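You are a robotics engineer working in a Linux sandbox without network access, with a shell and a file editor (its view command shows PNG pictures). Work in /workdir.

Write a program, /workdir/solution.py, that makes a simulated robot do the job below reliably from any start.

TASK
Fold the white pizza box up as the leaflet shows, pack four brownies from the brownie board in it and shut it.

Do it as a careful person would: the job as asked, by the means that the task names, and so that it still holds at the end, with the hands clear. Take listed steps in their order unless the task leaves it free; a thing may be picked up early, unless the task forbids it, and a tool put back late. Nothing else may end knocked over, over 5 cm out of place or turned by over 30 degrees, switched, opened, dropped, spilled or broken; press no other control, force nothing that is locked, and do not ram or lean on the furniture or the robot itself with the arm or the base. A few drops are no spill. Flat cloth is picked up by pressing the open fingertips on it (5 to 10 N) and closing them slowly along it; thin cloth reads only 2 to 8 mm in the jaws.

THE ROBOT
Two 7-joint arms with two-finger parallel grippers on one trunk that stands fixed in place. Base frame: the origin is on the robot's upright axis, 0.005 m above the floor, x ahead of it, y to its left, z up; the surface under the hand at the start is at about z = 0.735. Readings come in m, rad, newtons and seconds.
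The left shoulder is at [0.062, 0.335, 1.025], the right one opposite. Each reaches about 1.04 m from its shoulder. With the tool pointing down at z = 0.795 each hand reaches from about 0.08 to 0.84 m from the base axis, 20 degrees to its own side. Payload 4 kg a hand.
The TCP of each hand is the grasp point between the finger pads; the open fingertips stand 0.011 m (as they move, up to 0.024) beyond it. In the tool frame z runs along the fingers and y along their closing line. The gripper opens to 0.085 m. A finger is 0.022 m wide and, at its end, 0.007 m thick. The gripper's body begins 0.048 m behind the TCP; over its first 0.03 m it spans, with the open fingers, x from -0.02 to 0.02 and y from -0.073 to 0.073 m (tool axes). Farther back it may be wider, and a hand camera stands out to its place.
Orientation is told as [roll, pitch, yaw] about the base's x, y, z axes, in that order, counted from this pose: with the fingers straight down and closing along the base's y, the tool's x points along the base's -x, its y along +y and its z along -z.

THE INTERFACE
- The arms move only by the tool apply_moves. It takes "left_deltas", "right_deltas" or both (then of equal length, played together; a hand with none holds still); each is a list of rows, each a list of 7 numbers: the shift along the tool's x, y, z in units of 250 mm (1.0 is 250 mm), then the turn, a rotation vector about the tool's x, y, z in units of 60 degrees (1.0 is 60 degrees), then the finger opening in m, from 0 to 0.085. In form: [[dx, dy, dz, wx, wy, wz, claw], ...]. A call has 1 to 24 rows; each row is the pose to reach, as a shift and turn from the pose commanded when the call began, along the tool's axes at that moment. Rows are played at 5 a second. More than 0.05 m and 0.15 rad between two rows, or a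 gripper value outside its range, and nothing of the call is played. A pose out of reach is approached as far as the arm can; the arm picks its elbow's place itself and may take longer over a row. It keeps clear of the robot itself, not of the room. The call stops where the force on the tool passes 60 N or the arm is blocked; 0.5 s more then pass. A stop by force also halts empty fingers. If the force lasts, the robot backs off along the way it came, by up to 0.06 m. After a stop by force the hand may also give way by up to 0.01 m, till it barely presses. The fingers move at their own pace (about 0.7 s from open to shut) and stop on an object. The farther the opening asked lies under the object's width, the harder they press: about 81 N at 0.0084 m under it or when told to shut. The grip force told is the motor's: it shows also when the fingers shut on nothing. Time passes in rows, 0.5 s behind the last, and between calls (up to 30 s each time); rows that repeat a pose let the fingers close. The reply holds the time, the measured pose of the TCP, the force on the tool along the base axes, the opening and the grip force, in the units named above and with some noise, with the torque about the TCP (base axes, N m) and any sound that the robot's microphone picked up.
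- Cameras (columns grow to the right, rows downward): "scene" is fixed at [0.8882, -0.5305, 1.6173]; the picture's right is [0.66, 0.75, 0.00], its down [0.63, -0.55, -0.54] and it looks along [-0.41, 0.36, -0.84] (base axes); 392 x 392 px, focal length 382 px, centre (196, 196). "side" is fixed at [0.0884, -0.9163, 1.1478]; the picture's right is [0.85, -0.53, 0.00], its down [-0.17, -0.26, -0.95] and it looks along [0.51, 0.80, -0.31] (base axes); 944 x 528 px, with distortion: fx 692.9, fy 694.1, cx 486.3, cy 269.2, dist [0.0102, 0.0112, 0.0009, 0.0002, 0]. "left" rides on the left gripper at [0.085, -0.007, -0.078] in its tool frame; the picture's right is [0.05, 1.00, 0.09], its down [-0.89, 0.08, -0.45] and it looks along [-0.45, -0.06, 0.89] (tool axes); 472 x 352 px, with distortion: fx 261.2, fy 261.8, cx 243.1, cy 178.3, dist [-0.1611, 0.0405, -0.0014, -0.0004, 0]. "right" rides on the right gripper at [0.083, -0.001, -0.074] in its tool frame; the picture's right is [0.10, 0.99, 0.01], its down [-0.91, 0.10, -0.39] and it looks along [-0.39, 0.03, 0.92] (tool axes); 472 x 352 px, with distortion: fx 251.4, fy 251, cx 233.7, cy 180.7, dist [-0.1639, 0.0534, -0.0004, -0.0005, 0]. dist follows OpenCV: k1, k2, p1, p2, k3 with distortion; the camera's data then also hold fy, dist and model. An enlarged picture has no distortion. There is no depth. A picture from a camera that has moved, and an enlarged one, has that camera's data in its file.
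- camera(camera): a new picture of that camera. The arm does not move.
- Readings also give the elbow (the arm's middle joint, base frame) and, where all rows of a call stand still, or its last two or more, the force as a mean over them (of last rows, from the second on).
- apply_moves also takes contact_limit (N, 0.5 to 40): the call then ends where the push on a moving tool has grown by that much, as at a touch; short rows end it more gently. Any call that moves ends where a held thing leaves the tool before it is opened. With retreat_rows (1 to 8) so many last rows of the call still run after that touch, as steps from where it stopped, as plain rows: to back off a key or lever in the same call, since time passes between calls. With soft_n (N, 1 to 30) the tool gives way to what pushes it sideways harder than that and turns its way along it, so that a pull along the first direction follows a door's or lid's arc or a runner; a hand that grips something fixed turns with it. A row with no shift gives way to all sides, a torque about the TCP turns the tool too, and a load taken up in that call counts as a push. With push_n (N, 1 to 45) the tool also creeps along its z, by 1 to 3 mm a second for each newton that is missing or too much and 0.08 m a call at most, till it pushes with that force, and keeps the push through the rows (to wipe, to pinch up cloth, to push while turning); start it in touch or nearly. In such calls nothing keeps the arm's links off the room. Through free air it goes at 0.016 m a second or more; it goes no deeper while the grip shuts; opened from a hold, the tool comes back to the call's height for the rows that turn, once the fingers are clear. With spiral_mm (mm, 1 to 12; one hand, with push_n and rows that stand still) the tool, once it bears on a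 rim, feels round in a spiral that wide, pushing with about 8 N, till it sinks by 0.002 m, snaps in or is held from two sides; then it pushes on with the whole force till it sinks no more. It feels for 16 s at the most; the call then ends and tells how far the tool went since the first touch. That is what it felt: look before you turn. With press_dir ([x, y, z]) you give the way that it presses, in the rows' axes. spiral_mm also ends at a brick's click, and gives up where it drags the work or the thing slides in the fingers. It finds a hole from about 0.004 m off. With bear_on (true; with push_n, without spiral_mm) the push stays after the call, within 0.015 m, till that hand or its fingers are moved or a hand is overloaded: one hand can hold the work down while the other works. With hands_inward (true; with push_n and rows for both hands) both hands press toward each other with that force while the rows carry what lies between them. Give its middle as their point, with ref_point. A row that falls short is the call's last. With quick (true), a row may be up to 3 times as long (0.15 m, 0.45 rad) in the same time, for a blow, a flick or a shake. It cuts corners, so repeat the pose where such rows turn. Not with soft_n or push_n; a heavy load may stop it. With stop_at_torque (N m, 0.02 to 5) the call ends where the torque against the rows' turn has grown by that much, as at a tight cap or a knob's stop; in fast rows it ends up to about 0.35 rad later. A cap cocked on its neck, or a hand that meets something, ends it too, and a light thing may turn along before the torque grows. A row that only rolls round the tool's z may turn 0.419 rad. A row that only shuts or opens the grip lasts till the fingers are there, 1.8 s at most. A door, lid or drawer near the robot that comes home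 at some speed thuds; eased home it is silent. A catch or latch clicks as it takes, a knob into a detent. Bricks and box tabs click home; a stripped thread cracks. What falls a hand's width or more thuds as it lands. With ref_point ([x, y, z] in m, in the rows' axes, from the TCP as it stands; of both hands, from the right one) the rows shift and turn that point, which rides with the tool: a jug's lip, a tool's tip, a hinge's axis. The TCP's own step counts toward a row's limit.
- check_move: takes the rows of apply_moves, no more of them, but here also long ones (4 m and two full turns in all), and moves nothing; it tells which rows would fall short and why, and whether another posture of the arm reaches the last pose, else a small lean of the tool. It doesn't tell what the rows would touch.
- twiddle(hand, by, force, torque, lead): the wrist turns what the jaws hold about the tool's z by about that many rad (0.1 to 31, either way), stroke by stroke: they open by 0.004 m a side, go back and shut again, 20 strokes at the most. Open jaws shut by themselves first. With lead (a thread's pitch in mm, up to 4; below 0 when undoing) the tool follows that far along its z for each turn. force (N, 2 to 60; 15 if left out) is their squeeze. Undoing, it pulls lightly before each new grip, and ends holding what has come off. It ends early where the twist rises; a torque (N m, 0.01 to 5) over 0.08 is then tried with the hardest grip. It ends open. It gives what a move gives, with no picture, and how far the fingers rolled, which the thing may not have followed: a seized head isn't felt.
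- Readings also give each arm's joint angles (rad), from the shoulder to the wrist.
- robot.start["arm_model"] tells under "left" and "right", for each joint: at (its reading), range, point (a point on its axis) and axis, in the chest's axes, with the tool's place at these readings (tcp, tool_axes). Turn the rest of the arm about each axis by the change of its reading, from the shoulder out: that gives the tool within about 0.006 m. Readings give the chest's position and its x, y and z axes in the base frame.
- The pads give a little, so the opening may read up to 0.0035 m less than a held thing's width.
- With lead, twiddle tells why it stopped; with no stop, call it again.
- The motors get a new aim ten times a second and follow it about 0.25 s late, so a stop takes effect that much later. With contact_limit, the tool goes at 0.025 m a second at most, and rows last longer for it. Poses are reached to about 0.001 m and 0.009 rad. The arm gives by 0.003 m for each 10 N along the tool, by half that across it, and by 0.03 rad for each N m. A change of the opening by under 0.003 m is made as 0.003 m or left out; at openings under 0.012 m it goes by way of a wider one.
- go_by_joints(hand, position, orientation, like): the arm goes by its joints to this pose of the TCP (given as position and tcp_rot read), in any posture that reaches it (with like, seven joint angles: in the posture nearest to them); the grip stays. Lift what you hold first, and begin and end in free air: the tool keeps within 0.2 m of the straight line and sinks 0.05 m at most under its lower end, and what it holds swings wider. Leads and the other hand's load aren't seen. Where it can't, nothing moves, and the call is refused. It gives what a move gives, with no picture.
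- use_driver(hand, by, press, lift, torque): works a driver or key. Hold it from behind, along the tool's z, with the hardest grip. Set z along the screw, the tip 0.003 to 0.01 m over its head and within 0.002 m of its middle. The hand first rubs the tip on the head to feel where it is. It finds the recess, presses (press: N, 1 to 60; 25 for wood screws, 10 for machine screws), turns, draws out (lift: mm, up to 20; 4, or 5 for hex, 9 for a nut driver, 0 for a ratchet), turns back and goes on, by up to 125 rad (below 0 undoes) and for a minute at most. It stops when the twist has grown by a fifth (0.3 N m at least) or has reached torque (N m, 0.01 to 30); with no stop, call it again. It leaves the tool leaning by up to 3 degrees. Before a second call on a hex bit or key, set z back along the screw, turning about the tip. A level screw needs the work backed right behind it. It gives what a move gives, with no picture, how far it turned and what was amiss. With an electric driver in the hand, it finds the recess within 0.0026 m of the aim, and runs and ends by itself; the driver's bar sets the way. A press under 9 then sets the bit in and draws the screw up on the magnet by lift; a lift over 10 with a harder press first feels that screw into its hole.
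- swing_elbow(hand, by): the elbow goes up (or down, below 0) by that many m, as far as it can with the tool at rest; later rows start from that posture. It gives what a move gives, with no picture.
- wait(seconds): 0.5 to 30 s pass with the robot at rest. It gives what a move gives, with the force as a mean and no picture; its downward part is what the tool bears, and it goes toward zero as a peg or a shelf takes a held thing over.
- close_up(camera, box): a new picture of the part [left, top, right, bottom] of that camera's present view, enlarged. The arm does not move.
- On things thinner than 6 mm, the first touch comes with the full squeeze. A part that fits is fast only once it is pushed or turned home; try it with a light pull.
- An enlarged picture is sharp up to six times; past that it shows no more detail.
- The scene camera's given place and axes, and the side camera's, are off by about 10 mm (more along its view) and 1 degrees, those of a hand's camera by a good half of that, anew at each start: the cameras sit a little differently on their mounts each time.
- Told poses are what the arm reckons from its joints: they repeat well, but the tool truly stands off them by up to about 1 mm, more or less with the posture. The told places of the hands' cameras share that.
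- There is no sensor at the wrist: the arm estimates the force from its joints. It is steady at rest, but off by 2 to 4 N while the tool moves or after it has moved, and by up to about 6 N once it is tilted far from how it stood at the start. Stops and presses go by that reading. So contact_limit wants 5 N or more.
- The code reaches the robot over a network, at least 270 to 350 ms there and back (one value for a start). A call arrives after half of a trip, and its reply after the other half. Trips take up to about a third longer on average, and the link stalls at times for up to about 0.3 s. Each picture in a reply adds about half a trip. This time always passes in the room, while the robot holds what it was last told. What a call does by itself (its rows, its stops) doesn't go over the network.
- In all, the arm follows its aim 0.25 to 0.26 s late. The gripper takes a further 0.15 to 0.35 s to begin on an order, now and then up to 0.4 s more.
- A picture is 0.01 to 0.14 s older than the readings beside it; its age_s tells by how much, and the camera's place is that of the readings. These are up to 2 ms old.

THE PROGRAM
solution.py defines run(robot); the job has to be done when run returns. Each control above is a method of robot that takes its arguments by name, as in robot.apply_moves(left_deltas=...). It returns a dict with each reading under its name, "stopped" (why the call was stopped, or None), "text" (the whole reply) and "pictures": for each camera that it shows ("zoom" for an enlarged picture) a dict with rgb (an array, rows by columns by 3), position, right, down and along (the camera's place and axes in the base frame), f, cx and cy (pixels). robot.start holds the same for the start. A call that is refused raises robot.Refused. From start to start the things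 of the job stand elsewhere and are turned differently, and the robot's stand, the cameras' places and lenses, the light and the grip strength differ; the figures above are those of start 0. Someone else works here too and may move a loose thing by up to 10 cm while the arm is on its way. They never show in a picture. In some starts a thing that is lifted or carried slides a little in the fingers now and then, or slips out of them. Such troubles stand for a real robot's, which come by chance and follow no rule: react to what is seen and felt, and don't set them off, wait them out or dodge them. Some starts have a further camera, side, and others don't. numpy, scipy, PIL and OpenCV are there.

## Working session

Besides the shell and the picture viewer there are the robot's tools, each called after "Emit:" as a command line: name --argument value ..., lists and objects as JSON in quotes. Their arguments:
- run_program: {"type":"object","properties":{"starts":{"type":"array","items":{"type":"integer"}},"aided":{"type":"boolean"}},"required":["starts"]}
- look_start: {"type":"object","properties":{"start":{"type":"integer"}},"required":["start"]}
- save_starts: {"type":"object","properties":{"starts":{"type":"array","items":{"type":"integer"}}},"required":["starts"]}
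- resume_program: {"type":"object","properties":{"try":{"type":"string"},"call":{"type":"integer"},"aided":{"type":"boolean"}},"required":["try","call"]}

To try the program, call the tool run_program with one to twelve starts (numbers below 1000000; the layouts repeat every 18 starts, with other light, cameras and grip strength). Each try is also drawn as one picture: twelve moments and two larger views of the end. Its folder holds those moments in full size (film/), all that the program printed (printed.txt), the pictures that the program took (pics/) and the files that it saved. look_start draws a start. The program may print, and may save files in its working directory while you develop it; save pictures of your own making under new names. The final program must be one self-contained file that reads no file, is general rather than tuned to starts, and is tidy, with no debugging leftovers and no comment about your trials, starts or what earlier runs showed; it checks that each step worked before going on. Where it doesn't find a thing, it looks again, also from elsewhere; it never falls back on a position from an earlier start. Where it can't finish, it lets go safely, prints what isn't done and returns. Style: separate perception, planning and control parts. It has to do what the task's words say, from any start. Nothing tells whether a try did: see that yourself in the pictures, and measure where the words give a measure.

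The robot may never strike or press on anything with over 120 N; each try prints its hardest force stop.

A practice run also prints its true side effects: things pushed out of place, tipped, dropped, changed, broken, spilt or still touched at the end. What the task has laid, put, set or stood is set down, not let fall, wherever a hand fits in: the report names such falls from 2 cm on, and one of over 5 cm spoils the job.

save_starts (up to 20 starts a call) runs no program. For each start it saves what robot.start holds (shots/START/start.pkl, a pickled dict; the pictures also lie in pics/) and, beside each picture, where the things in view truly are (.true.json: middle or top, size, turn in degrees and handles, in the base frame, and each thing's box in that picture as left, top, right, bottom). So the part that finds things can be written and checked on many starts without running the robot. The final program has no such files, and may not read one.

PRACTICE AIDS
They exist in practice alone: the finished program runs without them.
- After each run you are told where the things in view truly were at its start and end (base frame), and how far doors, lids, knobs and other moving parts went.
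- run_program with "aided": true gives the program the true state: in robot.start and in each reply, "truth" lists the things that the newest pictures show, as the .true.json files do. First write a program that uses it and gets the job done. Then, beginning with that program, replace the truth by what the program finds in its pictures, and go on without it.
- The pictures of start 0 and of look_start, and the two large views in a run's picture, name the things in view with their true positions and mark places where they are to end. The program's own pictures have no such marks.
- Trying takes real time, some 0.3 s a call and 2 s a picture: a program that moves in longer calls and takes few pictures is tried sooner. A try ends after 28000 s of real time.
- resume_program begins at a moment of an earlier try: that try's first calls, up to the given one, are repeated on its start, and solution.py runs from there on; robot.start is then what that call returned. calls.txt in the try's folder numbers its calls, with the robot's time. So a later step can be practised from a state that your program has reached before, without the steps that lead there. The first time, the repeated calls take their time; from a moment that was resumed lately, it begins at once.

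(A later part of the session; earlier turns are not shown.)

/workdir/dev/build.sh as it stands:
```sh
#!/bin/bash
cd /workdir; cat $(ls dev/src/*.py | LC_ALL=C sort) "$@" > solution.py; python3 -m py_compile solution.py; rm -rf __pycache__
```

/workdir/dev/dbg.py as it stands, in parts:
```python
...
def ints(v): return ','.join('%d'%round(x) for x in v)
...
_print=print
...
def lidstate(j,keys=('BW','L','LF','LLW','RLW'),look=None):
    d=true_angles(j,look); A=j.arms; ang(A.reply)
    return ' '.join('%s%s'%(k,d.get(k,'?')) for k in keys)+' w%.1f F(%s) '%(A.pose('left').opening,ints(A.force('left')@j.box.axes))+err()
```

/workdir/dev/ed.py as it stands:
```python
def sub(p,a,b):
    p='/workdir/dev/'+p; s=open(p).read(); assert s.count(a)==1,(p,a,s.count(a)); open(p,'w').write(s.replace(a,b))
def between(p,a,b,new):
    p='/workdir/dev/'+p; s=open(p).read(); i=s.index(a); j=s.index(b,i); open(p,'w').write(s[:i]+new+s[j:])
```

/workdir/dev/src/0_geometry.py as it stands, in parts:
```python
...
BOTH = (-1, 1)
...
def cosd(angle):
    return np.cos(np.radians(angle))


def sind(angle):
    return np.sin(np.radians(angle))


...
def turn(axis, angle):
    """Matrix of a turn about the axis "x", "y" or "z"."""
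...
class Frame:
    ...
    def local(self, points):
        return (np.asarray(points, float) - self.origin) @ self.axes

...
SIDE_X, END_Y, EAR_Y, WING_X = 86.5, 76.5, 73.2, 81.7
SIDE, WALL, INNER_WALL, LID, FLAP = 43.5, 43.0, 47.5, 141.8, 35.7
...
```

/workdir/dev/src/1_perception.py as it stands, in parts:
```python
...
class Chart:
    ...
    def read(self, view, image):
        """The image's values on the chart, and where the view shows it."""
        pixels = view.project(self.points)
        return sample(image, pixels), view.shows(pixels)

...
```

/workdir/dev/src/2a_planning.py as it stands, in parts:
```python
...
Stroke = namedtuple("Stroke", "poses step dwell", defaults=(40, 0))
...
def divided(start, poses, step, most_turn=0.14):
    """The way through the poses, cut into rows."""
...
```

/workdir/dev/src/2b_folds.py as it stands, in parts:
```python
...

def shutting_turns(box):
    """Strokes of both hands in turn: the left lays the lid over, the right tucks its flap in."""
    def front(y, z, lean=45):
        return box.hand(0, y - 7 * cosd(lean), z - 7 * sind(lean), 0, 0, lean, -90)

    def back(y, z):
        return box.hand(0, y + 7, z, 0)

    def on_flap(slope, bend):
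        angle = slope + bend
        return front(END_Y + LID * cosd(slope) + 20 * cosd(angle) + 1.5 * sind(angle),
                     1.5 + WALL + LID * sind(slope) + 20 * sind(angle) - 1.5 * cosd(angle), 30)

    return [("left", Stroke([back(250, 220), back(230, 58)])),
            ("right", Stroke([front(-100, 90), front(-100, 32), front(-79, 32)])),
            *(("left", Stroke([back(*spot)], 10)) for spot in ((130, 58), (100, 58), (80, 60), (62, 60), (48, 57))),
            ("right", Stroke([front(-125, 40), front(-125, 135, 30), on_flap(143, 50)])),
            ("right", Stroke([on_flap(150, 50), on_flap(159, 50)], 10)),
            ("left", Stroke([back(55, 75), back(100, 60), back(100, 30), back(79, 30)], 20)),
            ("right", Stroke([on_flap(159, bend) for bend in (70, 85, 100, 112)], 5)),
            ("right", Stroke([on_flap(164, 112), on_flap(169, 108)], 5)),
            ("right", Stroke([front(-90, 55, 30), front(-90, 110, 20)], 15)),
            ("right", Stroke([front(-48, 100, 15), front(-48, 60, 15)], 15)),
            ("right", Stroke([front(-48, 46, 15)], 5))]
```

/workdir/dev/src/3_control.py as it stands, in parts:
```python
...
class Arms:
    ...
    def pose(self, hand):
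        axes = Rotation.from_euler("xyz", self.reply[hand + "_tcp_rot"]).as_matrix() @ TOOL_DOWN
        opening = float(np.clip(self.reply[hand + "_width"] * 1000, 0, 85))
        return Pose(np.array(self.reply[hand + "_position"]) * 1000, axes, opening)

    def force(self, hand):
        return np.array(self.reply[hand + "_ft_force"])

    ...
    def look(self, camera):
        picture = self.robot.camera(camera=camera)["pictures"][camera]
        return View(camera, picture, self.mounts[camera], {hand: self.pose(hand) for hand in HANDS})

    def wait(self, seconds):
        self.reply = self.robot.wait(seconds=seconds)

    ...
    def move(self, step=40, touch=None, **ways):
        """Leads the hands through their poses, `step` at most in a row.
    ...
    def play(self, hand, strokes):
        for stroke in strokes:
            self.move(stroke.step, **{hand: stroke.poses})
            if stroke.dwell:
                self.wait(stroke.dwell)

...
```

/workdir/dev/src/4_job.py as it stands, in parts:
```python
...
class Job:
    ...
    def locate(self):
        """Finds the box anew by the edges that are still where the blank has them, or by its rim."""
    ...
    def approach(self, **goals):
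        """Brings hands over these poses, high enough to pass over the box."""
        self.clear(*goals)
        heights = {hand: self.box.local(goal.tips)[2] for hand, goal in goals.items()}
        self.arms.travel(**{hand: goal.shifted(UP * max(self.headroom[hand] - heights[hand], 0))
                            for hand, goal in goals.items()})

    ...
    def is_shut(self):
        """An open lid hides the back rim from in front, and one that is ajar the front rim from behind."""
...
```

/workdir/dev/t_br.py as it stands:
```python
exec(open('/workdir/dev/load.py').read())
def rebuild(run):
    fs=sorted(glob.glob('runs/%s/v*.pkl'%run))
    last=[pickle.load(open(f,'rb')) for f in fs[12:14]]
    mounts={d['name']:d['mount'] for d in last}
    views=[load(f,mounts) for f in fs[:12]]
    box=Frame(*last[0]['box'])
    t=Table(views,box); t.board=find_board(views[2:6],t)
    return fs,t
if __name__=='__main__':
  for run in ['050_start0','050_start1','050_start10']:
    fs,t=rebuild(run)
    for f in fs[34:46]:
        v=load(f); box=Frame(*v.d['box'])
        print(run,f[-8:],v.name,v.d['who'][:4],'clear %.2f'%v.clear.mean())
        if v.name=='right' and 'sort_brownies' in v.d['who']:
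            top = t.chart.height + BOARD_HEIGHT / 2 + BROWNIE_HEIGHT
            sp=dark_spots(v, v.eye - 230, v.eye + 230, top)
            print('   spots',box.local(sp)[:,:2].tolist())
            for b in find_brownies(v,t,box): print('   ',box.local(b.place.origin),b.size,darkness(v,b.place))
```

```bash
cd /workdir && cat dev/dbg.py dev/run_a.py dev/resume.py; cat /tmp/head
```

```text
import pickle,sys,traceback
np.set_printoptions(suppress=True,precision=1,linewidth=200)
def things(r):
    t=r.get('truth') or []
    return t['things'] if isinstance(t,dict) else t
SEEN={}; SHOTS=[]; JOB=[None]; TRUE={}; NCALL=[0]
def log(*a):
    with open('log.txt','a') as f: print(*a,file=f)
def ang(r):
    o=[]
    for t in things(r):
        k=''.join(w[0] for w in t['name'][16:].split()).upper()
        if 'now' in t and abs(t['now']-SEEN.get(k,0))>=2.5: o.append(k+'=%d'%t['now']); SEEN[k]=t['now']
        if t['name']=='white pizza box': TRUE['box']=Frame(np.array(t['centre'])*1000-[0,0,1.5],t['yaw']); TRUE['tilt']=t['tilt']
    return ' '.join(sorted(o))
def err():
    j=JOB[0]
    if j.box is None or 'box' not in TRUE: return ''
    return 'e(%.1f %.1f %.1f %.1f)'%(*j.box.local(TRUE['box'].origin),wrap(TRUE['box'].yaw-j.box.yaw))+(' tilt%d'%TRUE['tilt'] if TRUE['tilt']>1 else '')
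def _look(self,camera):
    r=self.robot.camera(camera=camera); picture=r['pictures'][camera]
    hands={h:self.pose(h) for h in HANDS}
    f=sys._getframe(1); names=[]
    while f and len(names)<8: names.append(f.f_code.co_name); f=f.f_back
    pickle.dump(dict(name=camera,picture=picture,hands={h:tuple(p) for h,p in hands.items()},truth=things(r),mount=self.mounts[camera].copy(),time=self.reply['time'],who=names,marks=list(JOB[0].marks),box=getattr(JOB[0],'box',None) and (JOB[0].box.origin,JOB[0].box.yaw)),open('v%03d.pkl'%len(SHOTS),'wb'))
    SHOTS.append(1); self.reply=dict(self.reply,truth=r.get('truth'))
    return View(camera,picture,self.mounts[camera],hands)
Arms.look=_look
class Counted:
    def __init__(s,r): s.r=r; s.start=r.start; s.Refused=r.Refused
    def __getattr__(s,n):
        def call(**k):
            NCALL[0]+=1; r=getattr(s.r,n)(**k)
            notes=[l[:170] for l in r['text'].split('\n') if any(w in l for w in('stopped in','out of reach','leant'))]
            if notes or r.get('heard'): log('  ! c%d'%NCALL[0],*notes,r.get('heard') or '')
            return r
        return call
def traced(cls,name,extra=lambda s,*a,**k:''):
    f=getattr(cls,name)
    def g(s,*a,**k):
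        try: return f(s,*a,**k)
        finally:
            A=JOB[0].arms; x=ang(A.reply)
            try: log('c%d t%d v%d %s'%(NCALL[0],A.reply['time'],len(SHOTS),name),extra(s,*a,**k),err(),x)
            except Exception as e: log('c%d'%NCALL[0],name,'?',e)
    setattr(cls,name,g)
def ints(v): return ','.join('%d'%round(x) for x in v)
place=lambda s,*a,**k:ints([*s.box.origin,s.box.yaw])
BR=[]
def brownies():
    b=[t for t in things(JOB[0].arms.reply) if t['name']=='brownie']
    return b
def berr(k):
    b=brownies()
    if not b: return '?'
    t=min(b,key=lambda t:np.linalg.norm(np.array(t['centre'])*1000-k.place.origin))
    return '(%s y%d s%.1f/%d t%d)'%(ints(k.place.local(np.array(t['centre'])*1000)),wrap(t['yaw']-k.place.yaw,90),k.size,t['size'][0]*1000,t.get('tilt',0))
traced(Job,'survey',place); traced(Job,'slide',place)
traced(Job,'locate',lambda s,*a,**k:'%.2f'%s.agreement)
traced(Job,'begin',lambda s,w:ints(s.arms.force(OTHER[w.hand]))+' gl%.2f'%s.glance)
for n in ('fold_ears_of','see_front','front_stands','is_shut'): traced(Job,n,lambda s,*a:np.round(s.note,2).tolist())
traced(Job,'close_in',lambda s,*a:berr(s.note[0])+berr(s.note[1]))
traced(Job,'see_lid',lambda s,*a:ints([*s.note[:3],*s.note[3].values()]))
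traced(Job,'take',lambda s,p,z:'sq%.1f '%(z-s.arms.pose('right').opening)+berr(Block(p,z)))
traced(Arms,'feels_grip',lambda s,h:str(s.readings)+berr(Block(Frame(s.pose(h).tips-4*UP,heading(s.pose(h).axes[:,0])-90),s.pose(h).opening)))
traced(Arms,'play',lambda s,h,*a:'%s w%.1f g%d'%(h[0],s.pose(h).opening,s.grip(h)))
_print=print
def print(*a,**k):
    _print(*a,**k)
    if 'file' not in k: log('PRINT c%d'%NCALL[0],*a)
def front(j,hand='right'):
    A=j.arms; d={}
    for t in things(A.reply):
        k=''.join(w[0] for w in t['name'][16:].split()).upper()
        if 'now' in t: d[k]=t['now']
    ang(A.reply); f=front_frame(j.box); p=A.pose(hand)
    e=[f.local(p.tips+s*p.axes[:,1]*p.opening/2) for s in BOTH]; e.sort(key=lambda v:v[0])
    return 'c%d in(%.0f %.0f) out(%.0f %.0f) F(%s) g%d FW%s WT%s IW%s E%s %s'%(NCALL[0],e[0][0],e[0][2],e[1][0],e[1][2],ints((A.force(hand)@f.axes)[::2]),A.grip(hand),*[round(d.get(k,-99)) for k in ('FW','WT','IW','RFE')],err())
def each(j,strokes):
    for s in strokes:
        j.arms.move(s.step,right=s.poses); _print(front(j))
def true_angles(j,look='scene'):
    d={}
    for t in things(j.arms.robot.r.camera(camera=look) if look else j.arms.reply):
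        k=''.join(w[0] for w in t['name'][16:].split()).upper()
        if 'now' in t: d[k]=round(t['now'])
    return d
def lidstate(j,keys=('BW','L','LF','LLW','RLW'),look=None):
    d=true_angles(j,look); A=j.arms; ang(A.reply)
    return ' '.join('%s%s'%(k,d.get(k,'?')) for k in keys)+' w%.1f F(%s) '%(A.pose('left').opening,ints(A.force('left')@j.box.axes))+err()

_init=Job.__init__
def init(s,r): _init(s,r); JOB[0]=s
Job.__init__=init
_run=run
def run(robot):
    try: _run(Counted(robot))
    except Exception as e:
        print('CRASH',e); log(traceback.format_exc()[-900:])
    log('END',' '.join('%s=%d'%kv for kv in sorted(SEEN.items())))
# usage: resume.py RUN:VIEW:CALL[,RUN:VIEW:CALL] 'statements' [more pairs]   (box = fit of views VIEW-2, VIEW-1)
import sys,base64,zlib,subprocess
__name__='x'
exec(open('/workdir/dev/t_br.py').read())
L=lambda a:np.asarray(a).tolist()
states=[];codes=[]
for specs,code in zip(sys.argv[1::2],sys.argv[2::2]):
  for spec in specs.split(','):
    run,k,call=spec.split(':'); run=run.replace('_','_start'); k=int(k)
    cache='/tmp/st_%s_%d.pkl'%(run,k)
    if os.path.exists(cache): st=pickle.load(open(cache,'rb'))
    else:
        fs,t=rebuild(run)
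        vs=[load(f) for f in fs[k-2:k]]
        d=pickle.load(open(fs[k],'rb')) if k<len(fs) else None
        keys=vs[0].d.get('marks')
        allm={**FLAT_PARTS,**TRAY_PARTS}
        box=Frame(*d['box']) if d and 'slide' not in d['who'] else fit_shape(vs,edges(*[allm[x] for x in keys]),Frame(*vs[0].d['box']),(12,6,3))[0]
        st=dict(mounts={v.name:L(v.mount) for v in vs},box=(L(box.origin),float(box.yaw)),keys=keys,h=float(t.chart.height),edges=[(L(e.origin),float(e.yaw)) for e in t.edges],
            board=(L(t.board.place.origin),float(t.board.place.yaw),float(t.board.size)),stand=base64.b64encode(zlib.compress(np.packbits(t.to_stand==0).tobytes())).decode())
        pickle.dump(st,open(cache,'wb'))
    st['time']=[float(l.split()[1]) for l in open('runs/%s/calls.txt'%run) if l.split()[0]==call][0]; st['code']=len(codes); st['name']=spec
    states.append(st)
  codes.append('def code%d(j,A):\n'%len(codes)+'\n'.join('    '+l for l in code.split('\n'))+'\n')
open('/tmp/resume_part.py','w').write('''
import base64,zlib
STS=%r
def restored(robot,ST):
    j=JOB[0]=Job(Counted(robot))
    for n,m in ST['mounts'].items(): j.arms.mounts[n][:]=m
    j.box=Frame(*ST['box']); allm={**FLAT_PARTS,**TRAY_PARTS}; j.marks={k:allm[k] for k in ST['keys']}
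    if 'lid' not in j.marks: j.headroom['left']=225
    t=j.table=Table.__new__(Table); t.chart=Chart((100, -700), (1100, 800),ST['h'],5.0); t.edges=[Frame(*e) for e in ST['edges']]
    t.board=Block(Frame(*ST['board'][:2]),ST['board'][2]); sh=t.chart.points.shape[:2]
    m=np.unpackbits(np.frombuffer(zlib.decompress(base64.b64decode(ST['stand'])),np.uint8))[:sh[0]*sh[1]].reshape(sh)
    t.to_stand=5*ndimage.distance_transform_edt(m==0)
    return j
%s
def run(robot):
    ST=min(STS,key=lambda s:abs(s['time']-robot.start['time']))
    j=restored(robot,ST); log(ST['name'])
    try: globals()['code%%d'%%ST['code']](j,j.arms)
    except Exception as e:
        print('FAILED',e); log(traceback.format_exc()[-600:])
    log('END',' '.join('%%s=%%d'%%kv for kv in sorted(SEEN.items())))
'''%(states,''.join(codes)))
subprocess.run(['dev/build.sh','dev/dbg.py','/tmp/resume_part.py'])
print([(s['name'],s['time']) for s in states])
A.move(right=[A.pose('right').shifted(160*UP).opened(85)])
A.look('right')
B=[t for t in brownies() if t['centre'][1]<0]
def near(p):
    A.look('right'); t=min(brownies(),key=lambda t:np.linalg.norm(np.array(t['centre'])*1000-p.origin)); return t
class S: pass
def goto(t,diag):
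    S.size=t['size'][0]*1000*(1.414 if diag else 1); S.z0=t['centre'][2]*1000
    S.place=Frame([*np.array(t['centre'][:2])*1000,t['foot_top_z'][0]*1000],wrap(t['yaw']+45*diag,90)); S.wide=min(85,S.size+15)
    A.travel(right=brownie_pose(S.place, 60, S.wide)); A.move(12,right=[brownie_pose(S.place,0,S.wide)])
def close(q,n=5):
    c=NCALL[0]; S.w=S.size-q; A.move(right=[brownie_pose(S.place,0,S.w)]*n); e='!'*(NCALL[0]-c-1)
    A.feels_grip('right'); return 'q%.1f:%.1f/%.1f%s'%(q,S.size-A.pose('right').opening,np.mean(A.readings),e)
def lift():
    A.move(10,right=[brownie_pose(S.place,18,S.w)]); t=near(S.place); a=t['centre'][2]*1000-S.z0-18
    if a>-8: A.move(10,right=[brownie_pose(S.place.sub(0,y,yaw=y),18,S.w) for y in (20,-20,20,-20,20,0)]); t=near(S.place)
    A.move(5,right=[brownie_pose(S.place,0,S.w)]); return '[%.0f %.0f t%d y%d]'%(a,t['centre'][2]*1000-S.z0-18,t['tilt'],wrap(t['yaw']-S.place.yaw,90))
def leave():
    A.move(right=[A.commanded['right'].opened(S.wide)]*4); A.move(right=[A.commanded['right'].shifted(60*UP)])
```

```bash
cd /workdir && cat dev/ed.py && python3 - <<'E'
exec(open('dev/ed.py').read())
s=open('dev/src/2b_folds.py').read()
i=s.index('def shutting_turns')
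s=s[:i]+'''def shutting_turns(box):
    """Strokes of both hands in turn. The left lays the lid over; one right finger tucks its flap in, the other follows on top."""
    def front(y, z, lean=45):
        return box.hand(0, y - 7 * cosd(lean), z - 7 * sind(lean), 0, 0, lean, -90)

    def back(y, z):
        return box.hand(0, y + 7, z, 0)

    def outer_pad(y, z, opening=45, lean=30):
        return box.hand(0, y, z, 0, opening, lean, -90, pad=-90)

    def on_flap(slope, bend, lean=30):
        angle = slope + bend
        return outer_pad(END_Y + LID * cosd(slope) + 20 * cosd(angle) + 1.5 * sind(angle),
                         1.5 + WALL + LID * sind(slope) + 20 * sind(angle) - 1.5 * cosd(angle), lean=lean)

    return [("left", Stroke([back(250, 220), back(230, 58)])),
            ("right", Stroke([front(-100, 90), front(-100, 32), front(-79, 32)])),
            *(("left", Stroke([back(*spot)], 10)) for spot in ((130, 58), (100, 58), (80, 60), (62, 60), (48, 57))),
            ("right", Stroke([front(-125, 40), front(-125, 135, 30), outer_pad(-115, 150), on_flap(143, 50)])),
            ("right", Stroke([on_flap(150, 50), on_flap(159, 50)], 10)),
            ("left", Stroke([back(55, 75), back(100, 60), back(100, 30), back(79, 30)], 20)),
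            ("right", Stroke([on_flap(159, bend) for bend in (70, 85, 100, 112)], 5)),
            ("right", Stroke([on_flap(164, 112, 25), on_flap(169, 108, 20)], 5)),
            ("right", Stroke([outer_pad(-95, 51, 55, 17)], 5)),
            ("right", Stroke([outer_pad(-95, 29, 55, 17)], 5))]
'''
open('dev/src/2b_folds.py','w').write(s)
E
cat > /tmp/sh <<'E'
A.look('right')
turns = shutting_turns(j.box)
j.approach(**{hand: stroke.poses[0] for hand, stroke in turns[:2]})
for k,(hand, stroke) in enumerate(turns):
    A.play(hand, [stroke])
    if k>5: _print(k,lidstate(j,('BW','L','LF')),'R',ints(A.force('right')@j.box.axes),'%.0f'%A.pose('right').opening)
A.move(left=[j.box.hand(0, 110, 35, 0)])
j.locate(); _print(lidstate(j),j.is_shut())
E
python3 dev/resume.py 081_1:99:490,081_3:84:432,081_14:87:440,081_16:92:491 "$(cat /tmp/sh)"
```

```text
def sub(p,a,b):
    p='/workdir/dev/'+p; s=open(p).read(); assert s.count(a)==1,(p,a,s.count(a)); open(p,'w').write(s.replace(a,b))
def between(p,a,b,new):
    p='/workdir/dev/'+p; s=open(p).read(); i=s.index(a); j=s.index(b,i); open(p,'w').write(s[:i]+new+s[j:])
[('081_1:99:490', 999.3), ('081_3:84:432', 914.7), ('081_14:87:440', 914.9), ('081_16:92:491', 951.8)]
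```

Emit:
resume_program --try "081_start3" --call 432 --aided true

```text
start 3: the program ran to its end; ended at 963 s after 23 calls; force stops 0; side effects: none; picture: runs/085_start3/film.png
truly, at the start (base frame, m): white pizza box middle [0.438, 0.161, 0.736], turned -123.0 degrees; brownie middle [0.463, -0.33, 0.759], turned -173.0 degrees; white pizza box inside top [0.44, 0.16, 0.738], turned -123.0 degrees; brownie middle [0.361, -0.271, 0.759], turned 143.0 degrees; brownie middle [0.448, -0.215, 0.759], turned 20.0 degrees; brownie middle [0.513, -0.262, 0.759], turned 167.0 degrees; white pizza box back wall middle [0.521, 0.108, 0.736], turned to -0.0 degrees (shut 90.0, open 0.0); brownie board middle [0.46, -0.28, 0.741], turned 135.0 degrees; white pizza box left back ear middle [0.579, 0.2, 0.736], turned to 0.0 degrees (shut 90.0, open 0.0); white pizza box lid middle [0.6, 0.058, 0.736], turned to 0.0 degrees (shut 90.0, open 0.0); white pizza box left side middle [0.497, 0.252, 0.736], turned to 0.0 degrees (shut 90.0, open 0.0); white pizza box left lid wing middle [0.655, 0.14, 0.736], turned to 0.0 degrees (shut 90.0, open 0.0); white pizza box right back ear middle [0.463, 0.018, 0.736], turned to 0.0 degrees (shut 90.0, open 0.0); box leaflet middle [0.815, -0.352, 0.868], turned -77.0 degrees; white pizza box right side middle [0.38, 0.07, 0.736], turned to 0.0 degrees (shut 90.0, open 0.0); white pizza box right lid wing middle [0.549, -0.026, 0.736], turned to 0.0 degrees (shut 90.0, open 0.0)
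truly, at the end (base frame, m): white pizza box middle [0.455, 0.179, 0.736], turned -30.0 degrees; brownie middle [0.443, 0.228, 0.75], turned 149.0 degrees; white pizza box inside top [0.456, 0.181, 0.738], turned -30.0 degrees; brownie middle [0.503, 0.193, 0.75], turned 150.0 degrees; brownie middle [0.413, 0.177, 0.75], turned -30.0 degrees; brownie middle [0.473, 0.142, 0.75], turned 150.0 degrees; white pizza box lid flap middle [0.488, 0.236, 0.918], turned to 52.4 degrees (shut 90.0, open 0.0); white pizza box left lid wing middle [0.423, 0.287, 0.84], turned to 90.4 degrees (shut 90.0, open 0.0); white pizza box lid middle [0.502, 0.259, 0.84], turned to 50.5 degrees (shut 90.0, open 0.0); white pizza box right lid wing middle [0.564, 0.204, 0.84], turned to 90.0 degrees (shut 90.0, open 0.0); white pizza box wall top middle [0.418, 0.116, 0.78], turned to 83.4 degrees (shut 90.0, open 0.0); white pizza box right front ear middle [0.469, 0.086, 0.758], turned to 89.5 degrees (shut 90.0, open 0.0); white pizza box right side middle [0.53, 0.135, 0.758], turned to 88.7 degrees (shut 90.0, open 0.0); white pizza box inner wall middle [0.42, 0.119, 0.759], turned to 95.6 degrees (shut 90.0, open 0.0); white pizza box front wall middle [0.416, 0.113, 0.758], turned to 89.3 degrees (shut 90.0, open 0.0); white pizza box left back ear middle [0.438, 0.275, 0.758], turned to 88.2 degrees (shut 90.0, open 0.0)
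truly, parts that move: white pizza box back wall turns from 90 (shut) to 0 (open) degrees: -0 at the start, -0.4 to 90.7 on the way, 87.3 at the end; white pizza box left back ear turns from 90 (shut) to 0 (open) degrees: 0 at the start, -11.6 to 172 on the way, 88.2 at the end; white pizza box lid turns from 90 (shut) to 0 (open) degrees: 0 at the start, 0 to 86.6 on the way, 50.5 at the end; white pizza box left side turns from 90 (shut) to 0 (open) degrees: 0 at the start, 0 to 139.9 on the way, 88.7 at the end; white pizza box left lid wing turns from 90 (shut) to 0 (open) degrees: 0 at the start, 0 to 172 on the way, 90.4 at the end; white pizza box right back ear turns from 90 (shut) to 0 (open) degrees: 0 at the start, -11.9 to 172 on the way, 89.6 at the end; white pizza box right side turns from 90 (shut) to 0 (open) degrees: 0 at the start, 0 to 140 on the way, 88.7 at the end; white pizza box right lid wing turns from 90 (shut) to 0 (open) degrees: 0 at the start, 0 to 172 on the way, 90 at the end
6 BW91 L62 LF49 w0.0 F(1,0,1) e(0.3 -2.9 0.2 0.2) R -3,-2,-2 0
7 BW89 L64 LF49 w0.0 F(1,-1,2) e(0.3 -2.9 0.2 0.2) R 1,1,0 46
8 BW85 L75 LF50 w0.0 F(1,-2,1) e(0.3 -2.9 0.2 0.2) R -1,-2,0 46
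9 BW88 L70 LF58 w0.0 F(2,1,0) e(0.8 -3.8 0.2 0.2) R -1,-2,1 46
10 BW86 L74 LF109 w0.0 F(2,4,-1) e(-0.1 -4.3 0.2 0.2) R 1,-5,3 47
11 BW87 L82 LF109 w0.0 F(2,2,0) e(-0.1 -4.3 0.2 0.2) R -1,-4,2 46
12 BW90 L78 LF60 w0.0 F(2,-2,-1) e(0.7 -9.6 0.2 0.2) R 0,1,0 54
13 BW87 L87 LF50 w0.0 F(2,-2,-1) e(1.1 -8.3 0.2 0.2) R -3,-6,20 59
BW? L50 LF52 LLW90 RLW90 w85.0 F(2,-2,0) e(0.5 -0.2 0.2 0.6) False
```

```bash
cd /workdir && cat > /tmp/sh <<'E'
A.look('right')
turns = shutting_turns(j.box)
j.approach(**{hand: stroke.poses[0] for hand, stroke in turns[:2]})
def show(k):
    s=lidstate(j,('BW','L','LF')); p=A.pose('right'); f=TRUE['box']
    e=sorted([f.local(p.tips+s*p.axes[:,1]*p.opening/2) for s in BOTH],key=lambda v:v[1])
    _print(k,s,'R',ints(A.force('right')@j.box.axes),ints(e[0][1:]),ints(e[1][1:]))
for k,(hand, stroke) in enumerate(turns[:12]):
    A.play(hand, [stroke])
show(k)
for p in divided(A.commanded['right'],turns[12][1].poses,5):
    A.move(right=[p]); show(12)
    A.robot.close_up(camera='scene',box=[130,70,290,230]) if 0 else 0
E
python3 dev/resume.py 081_1:99:490,081_3:84:432,081_14:87:440,081_16:92:491 "$(cat /tmp/sh)"
```

```text
[('081_1:99:490', 999.3), ('081_3:84:432', 914.7), ('081_14:87:440', 914.9), ('081_16:92:491', 951.8)]
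```

Emit:
resume_program --try "081_start3" --call 432 --aided true

```text
start 3: the program ran to its end; ended at 957 s after 21 calls; force stops 0; side effects: treat box lid is still touched; picture: runs/086_start3/film.png
truly, at the start (base frame, m): white pizza box middle [0.438, 0.161, 0.736], turned -123.0 degrees; brownie middle [0.463, -0.33, 0.759], turned -173.0 degrees; white pizza box inside top [0.44, 0.16, 0.738], turned -123.0 degrees; brownie middle [0.361, -0.271, 0.759], turned 143.0 degrees; brownie middle [0.448, -0.215, 0.759], turned 20.0 degrees; brownie middle [0.513, -0.262, 0.759], turned 167.0 degrees; white pizza box back wall middle [0.521, 0.108, 0.736], turned to -0.0 degrees (shut 90.0, open 0.0); brownie board middle [0.46, -0.28, 0.741], turned 135.0 degrees; white pizza box left back ear middle [0.579, 0.2, 0.736], turned to 0.0 degrees (shut 90.0, open 0.0); white pizza box lid middle [0.6, 0.058, 0.736], turned to 0.0 degrees (shut 90.0, open 0.0); white pizza box left side middle [0.497, 0.252, 0.736], turned to 0.0 degrees (shut 90.0, open 0.0); white pizza box left lid wing middle [0.655, 0.14, 0.736], turned to 0.0 degrees (shut 90.0, open 0.0); white pizza box right back ear middle [0.463, 0.018, 0.736], turned to 0.0 degrees (shut 90.0, open 0.0); box leaflet middle [0.815, -0.352, 0.868], turned -77.0 degrees; white pizza box right side middle [0.38, 0.07, 0.736], turned to 0.0 degrees (shut 90.0, open 0.0); white pizza box right lid wing middle [0.549, -0.026, 0.736], turned to 0.0 degrees (shut 90.0, open 0.0)
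truly, at the end (base frame, m): white pizza box middle [0.454, 0.178, 0.736], turned -30.0 degrees; brownie middle [0.442, 0.226, 0.75], turned 150.0 degrees; white pizza box inside top [0.455, 0.179, 0.738], turned -30.0 degrees; brownie middle [0.502, 0.192, 0.75], turned 150.0 degrees; brownie middle [0.412, 0.175, 0.75], turned -30.0 degrees; brownie middle [0.473, 0.141, 0.75], turned 150.0 degrees; white pizza box lid flap middle [0.417, 0.114, 0.793], turned to 59.2 degrees (shut 90.0, open 0.0); white pizza box wall top middle [0.417, 0.114, 0.78], turned to 83.5 degrees (shut 90.0, open 0.0); white pizza box back wall middle [0.493, 0.245, 0.758], turned to 88.5 degrees (shut 90.0, open 0.0); white pizza box inner wall middle [0.419, 0.117, 0.759], turned to 95.5 degrees (shut 90.0, open 0.0); white pizza box front wall middle [0.416, 0.111, 0.758], turned to 89.3 degrees (shut 90.0, open 0.0); white pizza box left back ear middle [0.437, 0.273, 0.758], turned to 89.5 degrees (shut 90.0, open 0.0); white pizza box right back ear middle [0.545, 0.21, 0.758], turned to 89.5 degrees (shut 90.0, open 0.0); white pizza box lid middle [0.458, 0.184, 0.793], turned to 80.7 degrees (shut 90.0, open 0.0); white pizza box left front ear middle [0.366, 0.144, 0.758], turned to 89.5 degrees (shut 90.0, open 0.0); white pizza box right front ear middle [0.469, 0.084, 0.758], turned to 89.5 degrees (shut 90.0, open 0.0)
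truly, parts that move: white pizza box back wall turns from 90 (shut) to 0 (open) degrees: -0 at the start, -0 to 90.5 on the way, 88.5 at the end; white pizza box left back ear turns from 90 (shut) to 0 (open) degrees: 0 at the start, 0 to 94.3 on the way, 89.5 at the end; white pizza box lid turns from 90 (shut) to 0 (open) degrees: 0 at the start, 0 to 83.3 on the way, 80.7 at the end; white pizza box left side turns from 90 (shut) to 0 (open) degrees: 0 at the start, 0 to 88.7 on the way, 88.7 at the end; white pizza box left lid wing turns from 90 (shut) to 0 (open) degrees: 0 at the start, 0 to 91.8 on the way, 89.8 at the end; white pizza box right back ear turns from 90 (shut) to 0 (open) degrees: 0 at the start, 0 to 94.2 on the way, 89.5 at the end; white pizza box right side turns from 90 (shut) to 0 (open) degrees: 0 at the start, 0 to 88.7 on the way, 88.7 at the end; white pizza box right lid wing turns from 90 (shut) to 0 (open) degrees: 0 at the start, 0 to 90.8 on the way, 89.4 at the end
11 BW86 L83 LF108 w0.0 F(2,2,0) e(1.3 -4.7 0.2 0.2) R 0,-4,2 -59,52 -15,67
12 BW87 L82 LF91 w0.0 F(1,0,1) e(0.9 -6.0 0.2 0.2) R -1,0,1 -65,51 -13,70
12 BW86 L80 LF85 w0.0 F(1,-1,1) e(0.6 -7.4 0.2 0.2) R 0,0,2 -69,52 -16,70
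12 BW86 L80 LF81 w0.0 F(1,-2,1) e(0.7 -9.6 0.2 0.2) R 0,0,2 -71,52 -18,70
12 BW88 L80 LF73 w0.0 F(1,-2,0) e(0.7 -9.6 0.2 0.2) R -1,-1,1 -76,51 -24,68
12 BW88 L80 LF65 w0.0 F(1,-2,0) e(0.7 -9.6 0.2 0.2) R 0,1,2 -80,52 -28,68
12 BW88 L81 LF59 w0.0 F(1,-2,0) e(0.7 -9.6 0.2 0.2) R -1,-1,1 -86,51 -33,67
```

```bash
cd /workdir && python3 - <<'E'
exec(open('dev/ed.py').read())
between('src/2b_folds.py','''            ("right", Stroke([outer_pad(-95, 51''','''            ("right", Stroke([outer_pad(-95, 29''','''            ("right", Stroke([outer_pad(-62, 50, lean) for lean in range(18, 3, -3)])),
''')
sub('src/2b_folds.py','[outer_pad(-95, 29, 55, 17)], 5)','[outer_pad(-70, 50, 0), outer_pad(-70, 49, -4), outer_pad(-70, 48, -8)], 3)')
sub('src/2b_folds.py','''    def outer_pad(y, z, opening=45, lean=30):
        return box.hand(0, y, z, 0, opening,''','''    def outer_pad(y, z, lean=30):
        return box.hand(0, y, z, 0, 45,''')
sub('src/2b_folds.py','lean=lean)','lean)')
E
cat > /tmp/sh <<'E'
A.look('right')
turns = shutting_turns(j.box)
j.approach(**{hand: stroke.poses[0] for hand, stroke in turns[:2]})
def show(k):
    s=lidstate(j,('BW','L','LF')); p=A.pose('right'); f=TRUE['box']
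    e=sorted([f.local(p.tips+s*p.axes[:,1]*p.opening/2) for s in BOTH],key=lambda v:v[1])
    _print(k,s,'R',ints(A.force('right')@j.box.axes),ints(e[0][1:]),ints(e[1][1:]))
for k,(hand, stroke) in enumerate(turns):
    A.play(hand, [stroke])
    if k>9: show(k)
A.move(left=[j.box.hand(0, 110, 35, 0)])
j.locate(); _print(lidstate(j),j.is_shut()); A.wait(30); _print(lidstate(j))
E
python3 dev/resume.py 081_1:99:490,081_3:84:432,081_14:87:440,081_16:92:491 "$(cat /tmp/sh)"
```

```text
[('081_1:99:490', 999.3), ('081_3:84:432', 914.7), ('081_14:87:440', 914.9), ('081_16:92:491', 951.8)]
```

Emit:
resume_program --try "081_start3" --call 432 --aided true

```text
start 3: the program ran to its end; ended at 999 s after 26 calls; force stops 0; side effects: none; picture: runs/087_start3/film.png
truly, at the start (base frame, m): white pizza box middle [0.438, 0.161, 0.736], turned -123.0 degrees; brownie middle [0.463, -0.33, 0.759], turned -173.0 degrees; white pizza box inside top [0.44, 0.16, 0.738], turned -123.0 degrees; brownie middle [0.361, -0.271, 0.759], turned 143.0 degrees; brownie middle [0.448, -0.215, 0.759], turned 20.0 degrees; brownie middle [0.513, -0.262, 0.759], turned 167.0 degrees; white pizza box back wall middle [0.521, 0.108, 0.736], turned to -0.0 degrees (shut 90.0, open 0.0); brownie board middle [0.46, -0.28, 0.741], turned 135.0 degrees; white pizza box left back ear middle [0.579, 0.2, 0.736], turned to 0.0 degrees (shut 90.0, open 0.0); white pizza box lid middle [0.6, 0.058, 0.736], turned to 0.0 degrees (shut 90.0, open 0.0); white pizza box left side middle [0.497, 0.252, 0.736], turned to 0.0 degrees (shut 90.0, open 0.0); white pizza box left lid wing middle [0.655, 0.14, 0.736], turned to 0.0 degrees (shut 90.0, open 0.0); white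 pizza box right back ear middle [0.463, 0.018, 0.736], turned to 0.0 degrees (shut 90.0, open 0.0); box leaflet middle [0.815, -0.352, 0.868], turned -77.0 degrees; white pizza box right side middle [0.38, 0.07, 0.736], turned to 0.0 degrees (shut 90.0, open 0.0); white pizza box right lid wing middle [0.549, -0.026, 0.736], turned to 0.0 degrees (shut 90.0, open 0.0)
truly, at the end (base frame, m): brownie middle [0.444, 0.23, 0.75], turned 150.0 degrees; brownie middle [0.504, 0.195, 0.75], turned 150.0 degrees; white pizza box lid middle [0.459, 0.188, 0.778], turned to 94.0 degrees (shut 90.0, open 0.0); white pizza box back wall middle [0.495, 0.249, 0.758], turned to 87.2 degrees (shut 90.0, open 0.0); white pizza box right back ear middle [0.547, 0.214, 0.758], turned to 89.7 degrees (shut 90.0, open 0.0); white pizza box left back ear middle [0.439, 0.276, 0.758], turned to 89.7 degrees (shut 90.0, open 0.0); white pizza box right lid wing middle [0.529, 0.144, 0.762], turned to 89.4 degrees (shut 90.0, open 0.0); white pizza box left lid wing middle [0.387, 0.227, 0.762], turned to 89.8 degrees (shut 90.0, open 0.0); white pizza box right side middle [0.531, 0.138, 0.758], turned to 89.4 degrees (shut 90.0, open 0.0); white pizza box left side middle [0.381, 0.225, 0.758], turned to 89.4 degrees (shut 90.0, open 0.0); white pizza box wall top middle [0.419, 0.118, 0.78], turned to 83.4 degrees (shut 90.0, open 0.0); white pizza box lid flap middle [0.423, 0.125, 0.759], turned to 85.6 degrees (shut 90.0, open 0.0); white pizza box inner wall middle [0.421, 0.121, 0.759], turned to 95.6 degrees (shut 90.0, open 0.0); white pizza box front wall middle [0.417, 0.115, 0.758], turned to 89.3 degrees (shut 90.0, open 0.0); brownie board middle [0.46, -0.28, 0.741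], turned 135.0 degrees; box leaflet middle [0.815, -0.352, 0.868], turned -77.0 degrees
truly, parts that move: white pizza box back wall turns from 90 (shut) to 0 (open) degrees: -0 at the start, -0 to 90.5 on the way, 87.2 at the end; white pizza box left back ear turns from 90 (shut) to 0 (open) degrees: 0 at the start, 0 to 94.3 on the way, 89.7 at the end; white pizza box lid turns from 90 (shut) to 0 (open) degrees: 0 at the start, 0 to 94 on the way, 94 at the end; white pizza box left side turns from 90 (shut) to 0 (open) degrees: 0 at the start, 0 to 89.4 on the way, 89.4 at the end; white pizza box left lid wing turns from 90 (shut) to 0 (open) degrees: 0 at the start, 0 to 91.8 on the way, 89.8 at the end; white pizza box right back ear turns from 90 (shut) to 0 (open) degrees: 0 at the start, 0 to 94.2 on the way, 89.7 at the end; white pizza box right side turns from 90 (shut) to 0 (open) degrees: 0 at the start, 0 to 89.4 on the way, 89.4 at the end; white pizza box right lid wing turns from 90 (shut) to 0 (open) degrees: 0 at the start, 0 to 90.8 on the way, 89.4 at the end
10 BW85 L74 LF107 w0.0 F(2,3,-1) e(1.3 -4.7 0.2 0.2) R 0,-7,2 -55,75 -14,98
11 BW86 L83 LF108 w0.0 F(2,2,0) e(1.3 -4.7 0.2 0.2) R 0,-4,2 -59,52 -15,67
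12 BW86 L82 LF112 w0.0 F(2,3,0) e(0.8 -3.8 0.2 0.2) R -2,-6,10 -60,57 -8,64
13 BW89 L92 LF88 w0.0 F(2,-2,0) e(0.4 -5.2 0.2 0.2) R 0,2,4 -65,49 -21,44
BW87 L94 LF86 LLW? RLW89 w84.7 F(2,-2,1) e(-3.1 0.2 0.2 -0.0) True
BW87 L94 LF86 LLW90 RLW89 w84.7 F(2,-2,0) e(-3.1 0.2 0.2 -0.0)
```

```bash
cd /workdir && python3 - <<'E'
exec(open('dev/ed.py').read())
sub('src/2b_folds.py','[outer_pad(-62, 50, lean) for lean in range(18, 3, -3)]','[outer_pad(y, 50, lean) for y, lean in ((-62, 17), (-62, 14), (-63, 11), (-65, 8), (-67, 5))]')
E
python3 dev/resume.py 081_1:99:490,081_3:84:432,081_14:87:440,081_16:92:491 "$(cat /tmp/sh)"
```

```text
[('081_1:99:490', 999.3), ('081_3:84:432', 914.7), ('081_14:87:440', 914.9), ('081_16:92:491', 951.8)]
```

Emit:
resume_program --try "081_start1" --call 490 --aided true

```text
start 1: the program ran to its end; ended at 1070 s after 44 calls; force stops 0; side effects: none; picture: runs/088_start1/film.png
truly, at the start (base frame, m): white pizza box middle [0.596, 0.148, 0.742], turned -106.0 degrees; brownie middle [0.547, -0.199, 0.765], turned -112.0 degrees; white pizza box inside top [0.598, 0.147, 0.743], turned -106.0 degrees; brownie middle [0.508, -0.282, 0.765], turned -115.0 degrees; brownie middle [0.492, -0.153, 0.765], turned 117.0 degrees; brownie middle [0.406, -0.209, 0.765], turned 57.0 degrees; brownie board middle [0.494, -0.2, 0.746], turned -39.0 degrees; white pizza box front wall middle [0.501, 0.174, 0.742], turned to -0.0 degrees (shut 90.0, open 0.0); white pizza box wall top middle [0.477, 0.181, 0.742], turned to -0.0 degrees (shut 90.0, open 0.0); white pizza box inner wall middle [0.454, 0.188, 0.742], turned to 0.0 degrees (shut 90.0, open 0.0); white pizza box left front ear middle [0.529, 0.279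, 0.742], turned to -0.0 degrees (shut 90.0, open 0.0); white pizza box right front ear middle [0.47, 0.071, 0.742], turned to -0.0 degrees (shut 90.0, open 0.0); white pizza box left side middle [0.625, 0.252, 0.742], turned to 0.0 degrees (shut 90.0, open 0.0); white pizza box right side middle [0.567, 0.044, 0.742], turned to 0.0 degrees (shut 90.0, open 0.0); white pizza box back wall middle [0.691, 0.121, 0.742], turned to -0.0 degrees (shut 90.0, open 0.0); white pizza box left back ear middle [0.719, 0.225, 0.742], turned to 0.0 degrees (shut 90.0, open 0.0)
truly, at the end (base frame, m): white pizza box middle [0.481, 0.182, 0.742], turned -23.0 degrees; brownie middle [0.461, 0.226, 0.756], turned -113.0 degrees; white pizza box inside top [0.481, 0.183, 0.743], turned -23.0 degrees; brownie middle [0.526, 0.199, 0.756], turned 67.0 degrees; brownie middle [0.439, 0.172, 0.756], turned -113.0 degrees; brownie middle [0.503, 0.144, 0.756], turned 157.0 degrees; white pizza box wall top middle [0.452, 0.114, 0.785], turned to 81.0 degrees (shut 90.0, open 0.0); white pizza box right front ear middle [0.507, 0.091, 0.764], turned to 89.5 degrees (shut 90.0, open 0.0); white pizza box lid middle [0.484, 0.188, 0.782], turned to 95.3 degrees (shut 90.0, open 0.0); white pizza box inner wall middle [0.454, 0.117, 0.765], turned to 97.9 degrees (shut 90.0, open 0.0); white pizza box front wall middle [0.451, 0.111, 0.764], turned to 89.4 degrees (shut 90.0, open 0.0); white pizza box lid flap middle [0.455, 0.122, 0.761], turned to 84.3 degrees (shut 90.0, open 0.0); white pizza box right lid wing middle [0.558, 0.154, 0.765], turned to 90.8 degrees (shut 90.0, open 0.0); white pizza box right side middle [0.561, 0.148, 0.764], turned to 89.6 degrees (shut 90.0, open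 0.0); white pizza box left front ear middle [0.397, 0.137, 0.764], turned to 89.5 degrees (shut 90.0, open 0.0); white pizza box left back ear middle [0.452, 0.274, 0.763], turned to 89.5 degrees (shut 90.0, open 0.0)
truly, parts that move: white pizza box front wall turns from 90 (shut) to 0 (open) degrees: -0 at the start, -0 to 92.1 on the way, 89.4 at the end; white pizza box wall top turns from 90 (shut) to 0 (open) degrees: -0 at the start, -0 to 98.4 on the way, 81 at the end; white pizza box inner wall turns from 90 (shut) to 0 (open) degrees: 0 at the start, 0 to 107.6 on the way, 97.9 at the end; white pizza box left front ear turns from 90 (shut) to 0 (open) degrees: -0 at the start, -6.6 to 140.1 on the way, 89.5 at the end; white pizza box right front ear turns from 90 (shut) to 0 (open) degrees: -0 at the start, -7.4 to 143.6 on the way, 89.5 at the end; white pizza box left side turns from 90 (shut) to 0 (open) degrees: 0 at the start, 0 to 137.5 on the way, 88.6 at the end; white pizza box right side turns from 90 (shut) to 0 (open) degrees: 0 at the start, 0 to 137.9 on the way, 89.6 at the end; white pizza box back wall turns from 90 (shut) to 0 (open) degrees: -0 at the start, -0.1 to 89 on the way, 87.2 at the end
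10 BW85 L77 LF101 w0.0 F(1,7,-1) e(-0.6 -2.9 0.2 -0.4) R -3,-8,0 -57,75 -17,98
11 BW87 L85 LF100 w0.0 F(1,6,0) e(-0.6 -2.9 0.2 -0.4) R -2,-6,-2 -62,51 -19,66
12 BW86 L87 LF90 w0.0 F(1,5,0) e(-1.2 -4.3 0.2 -0.4) R -2,-7,2 -63,52 -17,57
13 BW87 L95 LF84 w0.0 F(-1,0,0) e(-1.9 -7.8 0.2 -0.4) R -2,-2,-1 -62,48 -17,43
FAILED an arm keeps stopping
```

Emit:
resume_program --try "081_start14" --call 440 --aided true

```text
start 14: the program ran to its end; ended at 999 s after 26 calls; force stops 0; side effects: none; picture: runs/089_start14/film.png
truly, at the start (base frame, m): white pizza box middle [0.524, 0.273, 0.749], turned -51.0 degrees; brownie middle [0.468, -0.218, 0.772], turned -157.0 degrees; white pizza box inside top [0.525, 0.274, 0.75], turned -51.0 degrees; brownie middle [0.396, -0.164, 0.772], turned -39.0 degrees; brownie middle [0.526, -0.166, 0.772], turned 129.0 degrees; brownie middle [0.459, -0.117, 0.772], turned -142.0 degrees; brownie board middle [0.474, -0.17, 0.753], turned 139.0 degrees; white pizza box front wall middle [0.447, 0.211, 0.749], turned to -0.0 degrees (shut 90.0, open 0.0); white pizza box left side middle [0.456, 0.357, 0.749], turned to 0.0 degrees (shut 90.0, open 0.0); white pizza box left front ear middle [0.378, 0.293, 0.749], turned to -0.0 degrees (shut 90.0, open 0.0); white pizza box wall top middle [0.428, 0.195, 0.749], turned to -0.0 degrees (shut 90.0, open 0.0); white pizza box inner wall middle [0.409, 0.18, 0.749], turned to 0.0 degrees (shut 90.0, open 0.0); white pizza box back wall middle [0.6, 0.334, 0.749], turned to -0.0 degrees (shut 90.0, open 0.0); box leaflet middle [0.751, -0.288, 0.88], turned -101.0 degrees; white pizza box left back ear middle [0.532, 0.418, 0.749], turned to 0.0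 degrees (shut 90.0, open 0.0); white pizza box right side middle [0.592, 0.189, 0.749], turned to 0.0 degrees (shut 90.0, open 0.0)
truly, at the end (base frame, m): white pizza box middle [0.451, 0.159, 0.749], turned -30.0 degrees; brownie middle [0.441, 0.209, 0.764], turned -30.0 degrees; white pizza box inside top [0.452, 0.161, 0.75], turned -30.0 degrees; brownie middle [0.5, 0.174, 0.764], turned 150.0 degrees; brownie middle [0.41, 0.157, 0.764], turned 150.0 degrees; brownie middle [0.471, 0.122, 0.764], turned -120.0 degrees; white pizza box lid middle [0.455, 0.165, 0.79], turned to 94.2 degrees (shut 90.0, open 0.0); white pizza box back wall middle [0.49, 0.226, 0.77], turned to 87.2 degrees (shut 90.0, open 0.0); white pizza box right back ear middle [0.542, 0.191, 0.77], turned to 89.4 degrees (shut 90.0, open 0.0); white pizza box left back ear middle [0.434, 0.254, 0.77], turned to 89.4 degrees (shut 90.0, open 0.0); white pizza box right lid wing middle [0.524, 0.122, 0.774], turned to 91.2 degrees (shut 90.0, open 0.0); white pizza box left lid wing middle [0.383, 0.204, 0.774], turned to 91.9 degrees (shut 90.0, open 0.0); white pizza box right side middle [0.526, 0.115, 0.77], turned to 89.4 degrees (shut 90.0, open 0.0); white pizza box left side middle [0.376, 0.203, 0.77], turned to 89.4 degrees (shut 90.0, open 0.0); white pizza box wall top middle [0.414, 0.095, 0.792], turned to 81.0 degrees (shut 90.0, open 0.0); white pizza box lid flap middle [0.419, 0.103, 0.771], turned to 85.4 degrees (shut 90.0, open 0.0)
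truly, parts that move: white pizza box front wall turns from 90 (shut) to 0 (open) degrees: -0 at the start, -0 to 91 on the way, 89.4 at the end; white pizza box left side turns from 90 (shut) to 0 (open) degrees: 0 at the start, 0 to 140.9 on the way, 89.4 at the end; white pizza box left front ear turns from 90 (shut) to 0 (open) degrees: -0 at the start, -13.8 to 142.5 on the way, 89.5 at the end; white pizza box wall top turns from 90 (shut) to 0 (open) degrees: -0 at the start, -0 to 98.7 on the way, 81 at the end; white pizza box inner wall turns from 90 (shut) to 0 (open) degrees: 0 at the start, 0 to 109.2 on the way, 97.9 at the end; white pizza box back wall turns from 90 (shut) to 0 (open) degrees: -0 at the start, -0 to 90.5 on the way, 87.2 at the end; white pizza box left back ear turns from 90 (shut) to 0 (open) degrees: 0 at the start, -13.7 to 172 on the way, 89.4 at the end; white pizza box right side turns from 90 (shut) to 0 (open) degrees: 0 at the start, 0 to 140.2 on the way, 89.4 at the end
10 BW85 L76 LF113 w0.0 F(0,8,-2) e(0.2 -6.5 1.4 -0.3) R 1,-8,3 -54,73 -15,96
11 BW86 L85 LF112 w0.0 F(0,7,-2) e(0.2 -6.5 1.4 -0.3) R 1,-6,2 -59,49 -16,64
12 BW87 L86 LF104 w0.0 F(0,7,-2) e(-0.3 -5.6 1.4 -0.3) R 0,-6,8 -63,52 -16,57
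13 BW88 L94 LF86 w0.0 F(1,2,-1) e(0.3 -8.7 1.4 -0.3) R 0,0,2 -62,48 -18,44
BW87 L94 LF85 LLW? RLW91 w84.7 F(0,1,-1) e(-4.0 -1.5 1.4 0.1) True
BW87 L94 LF85 LLW92 RLW91 w84.7 F(0,2,-1) e(-4.0 -1.5 1.4 0.1)
```

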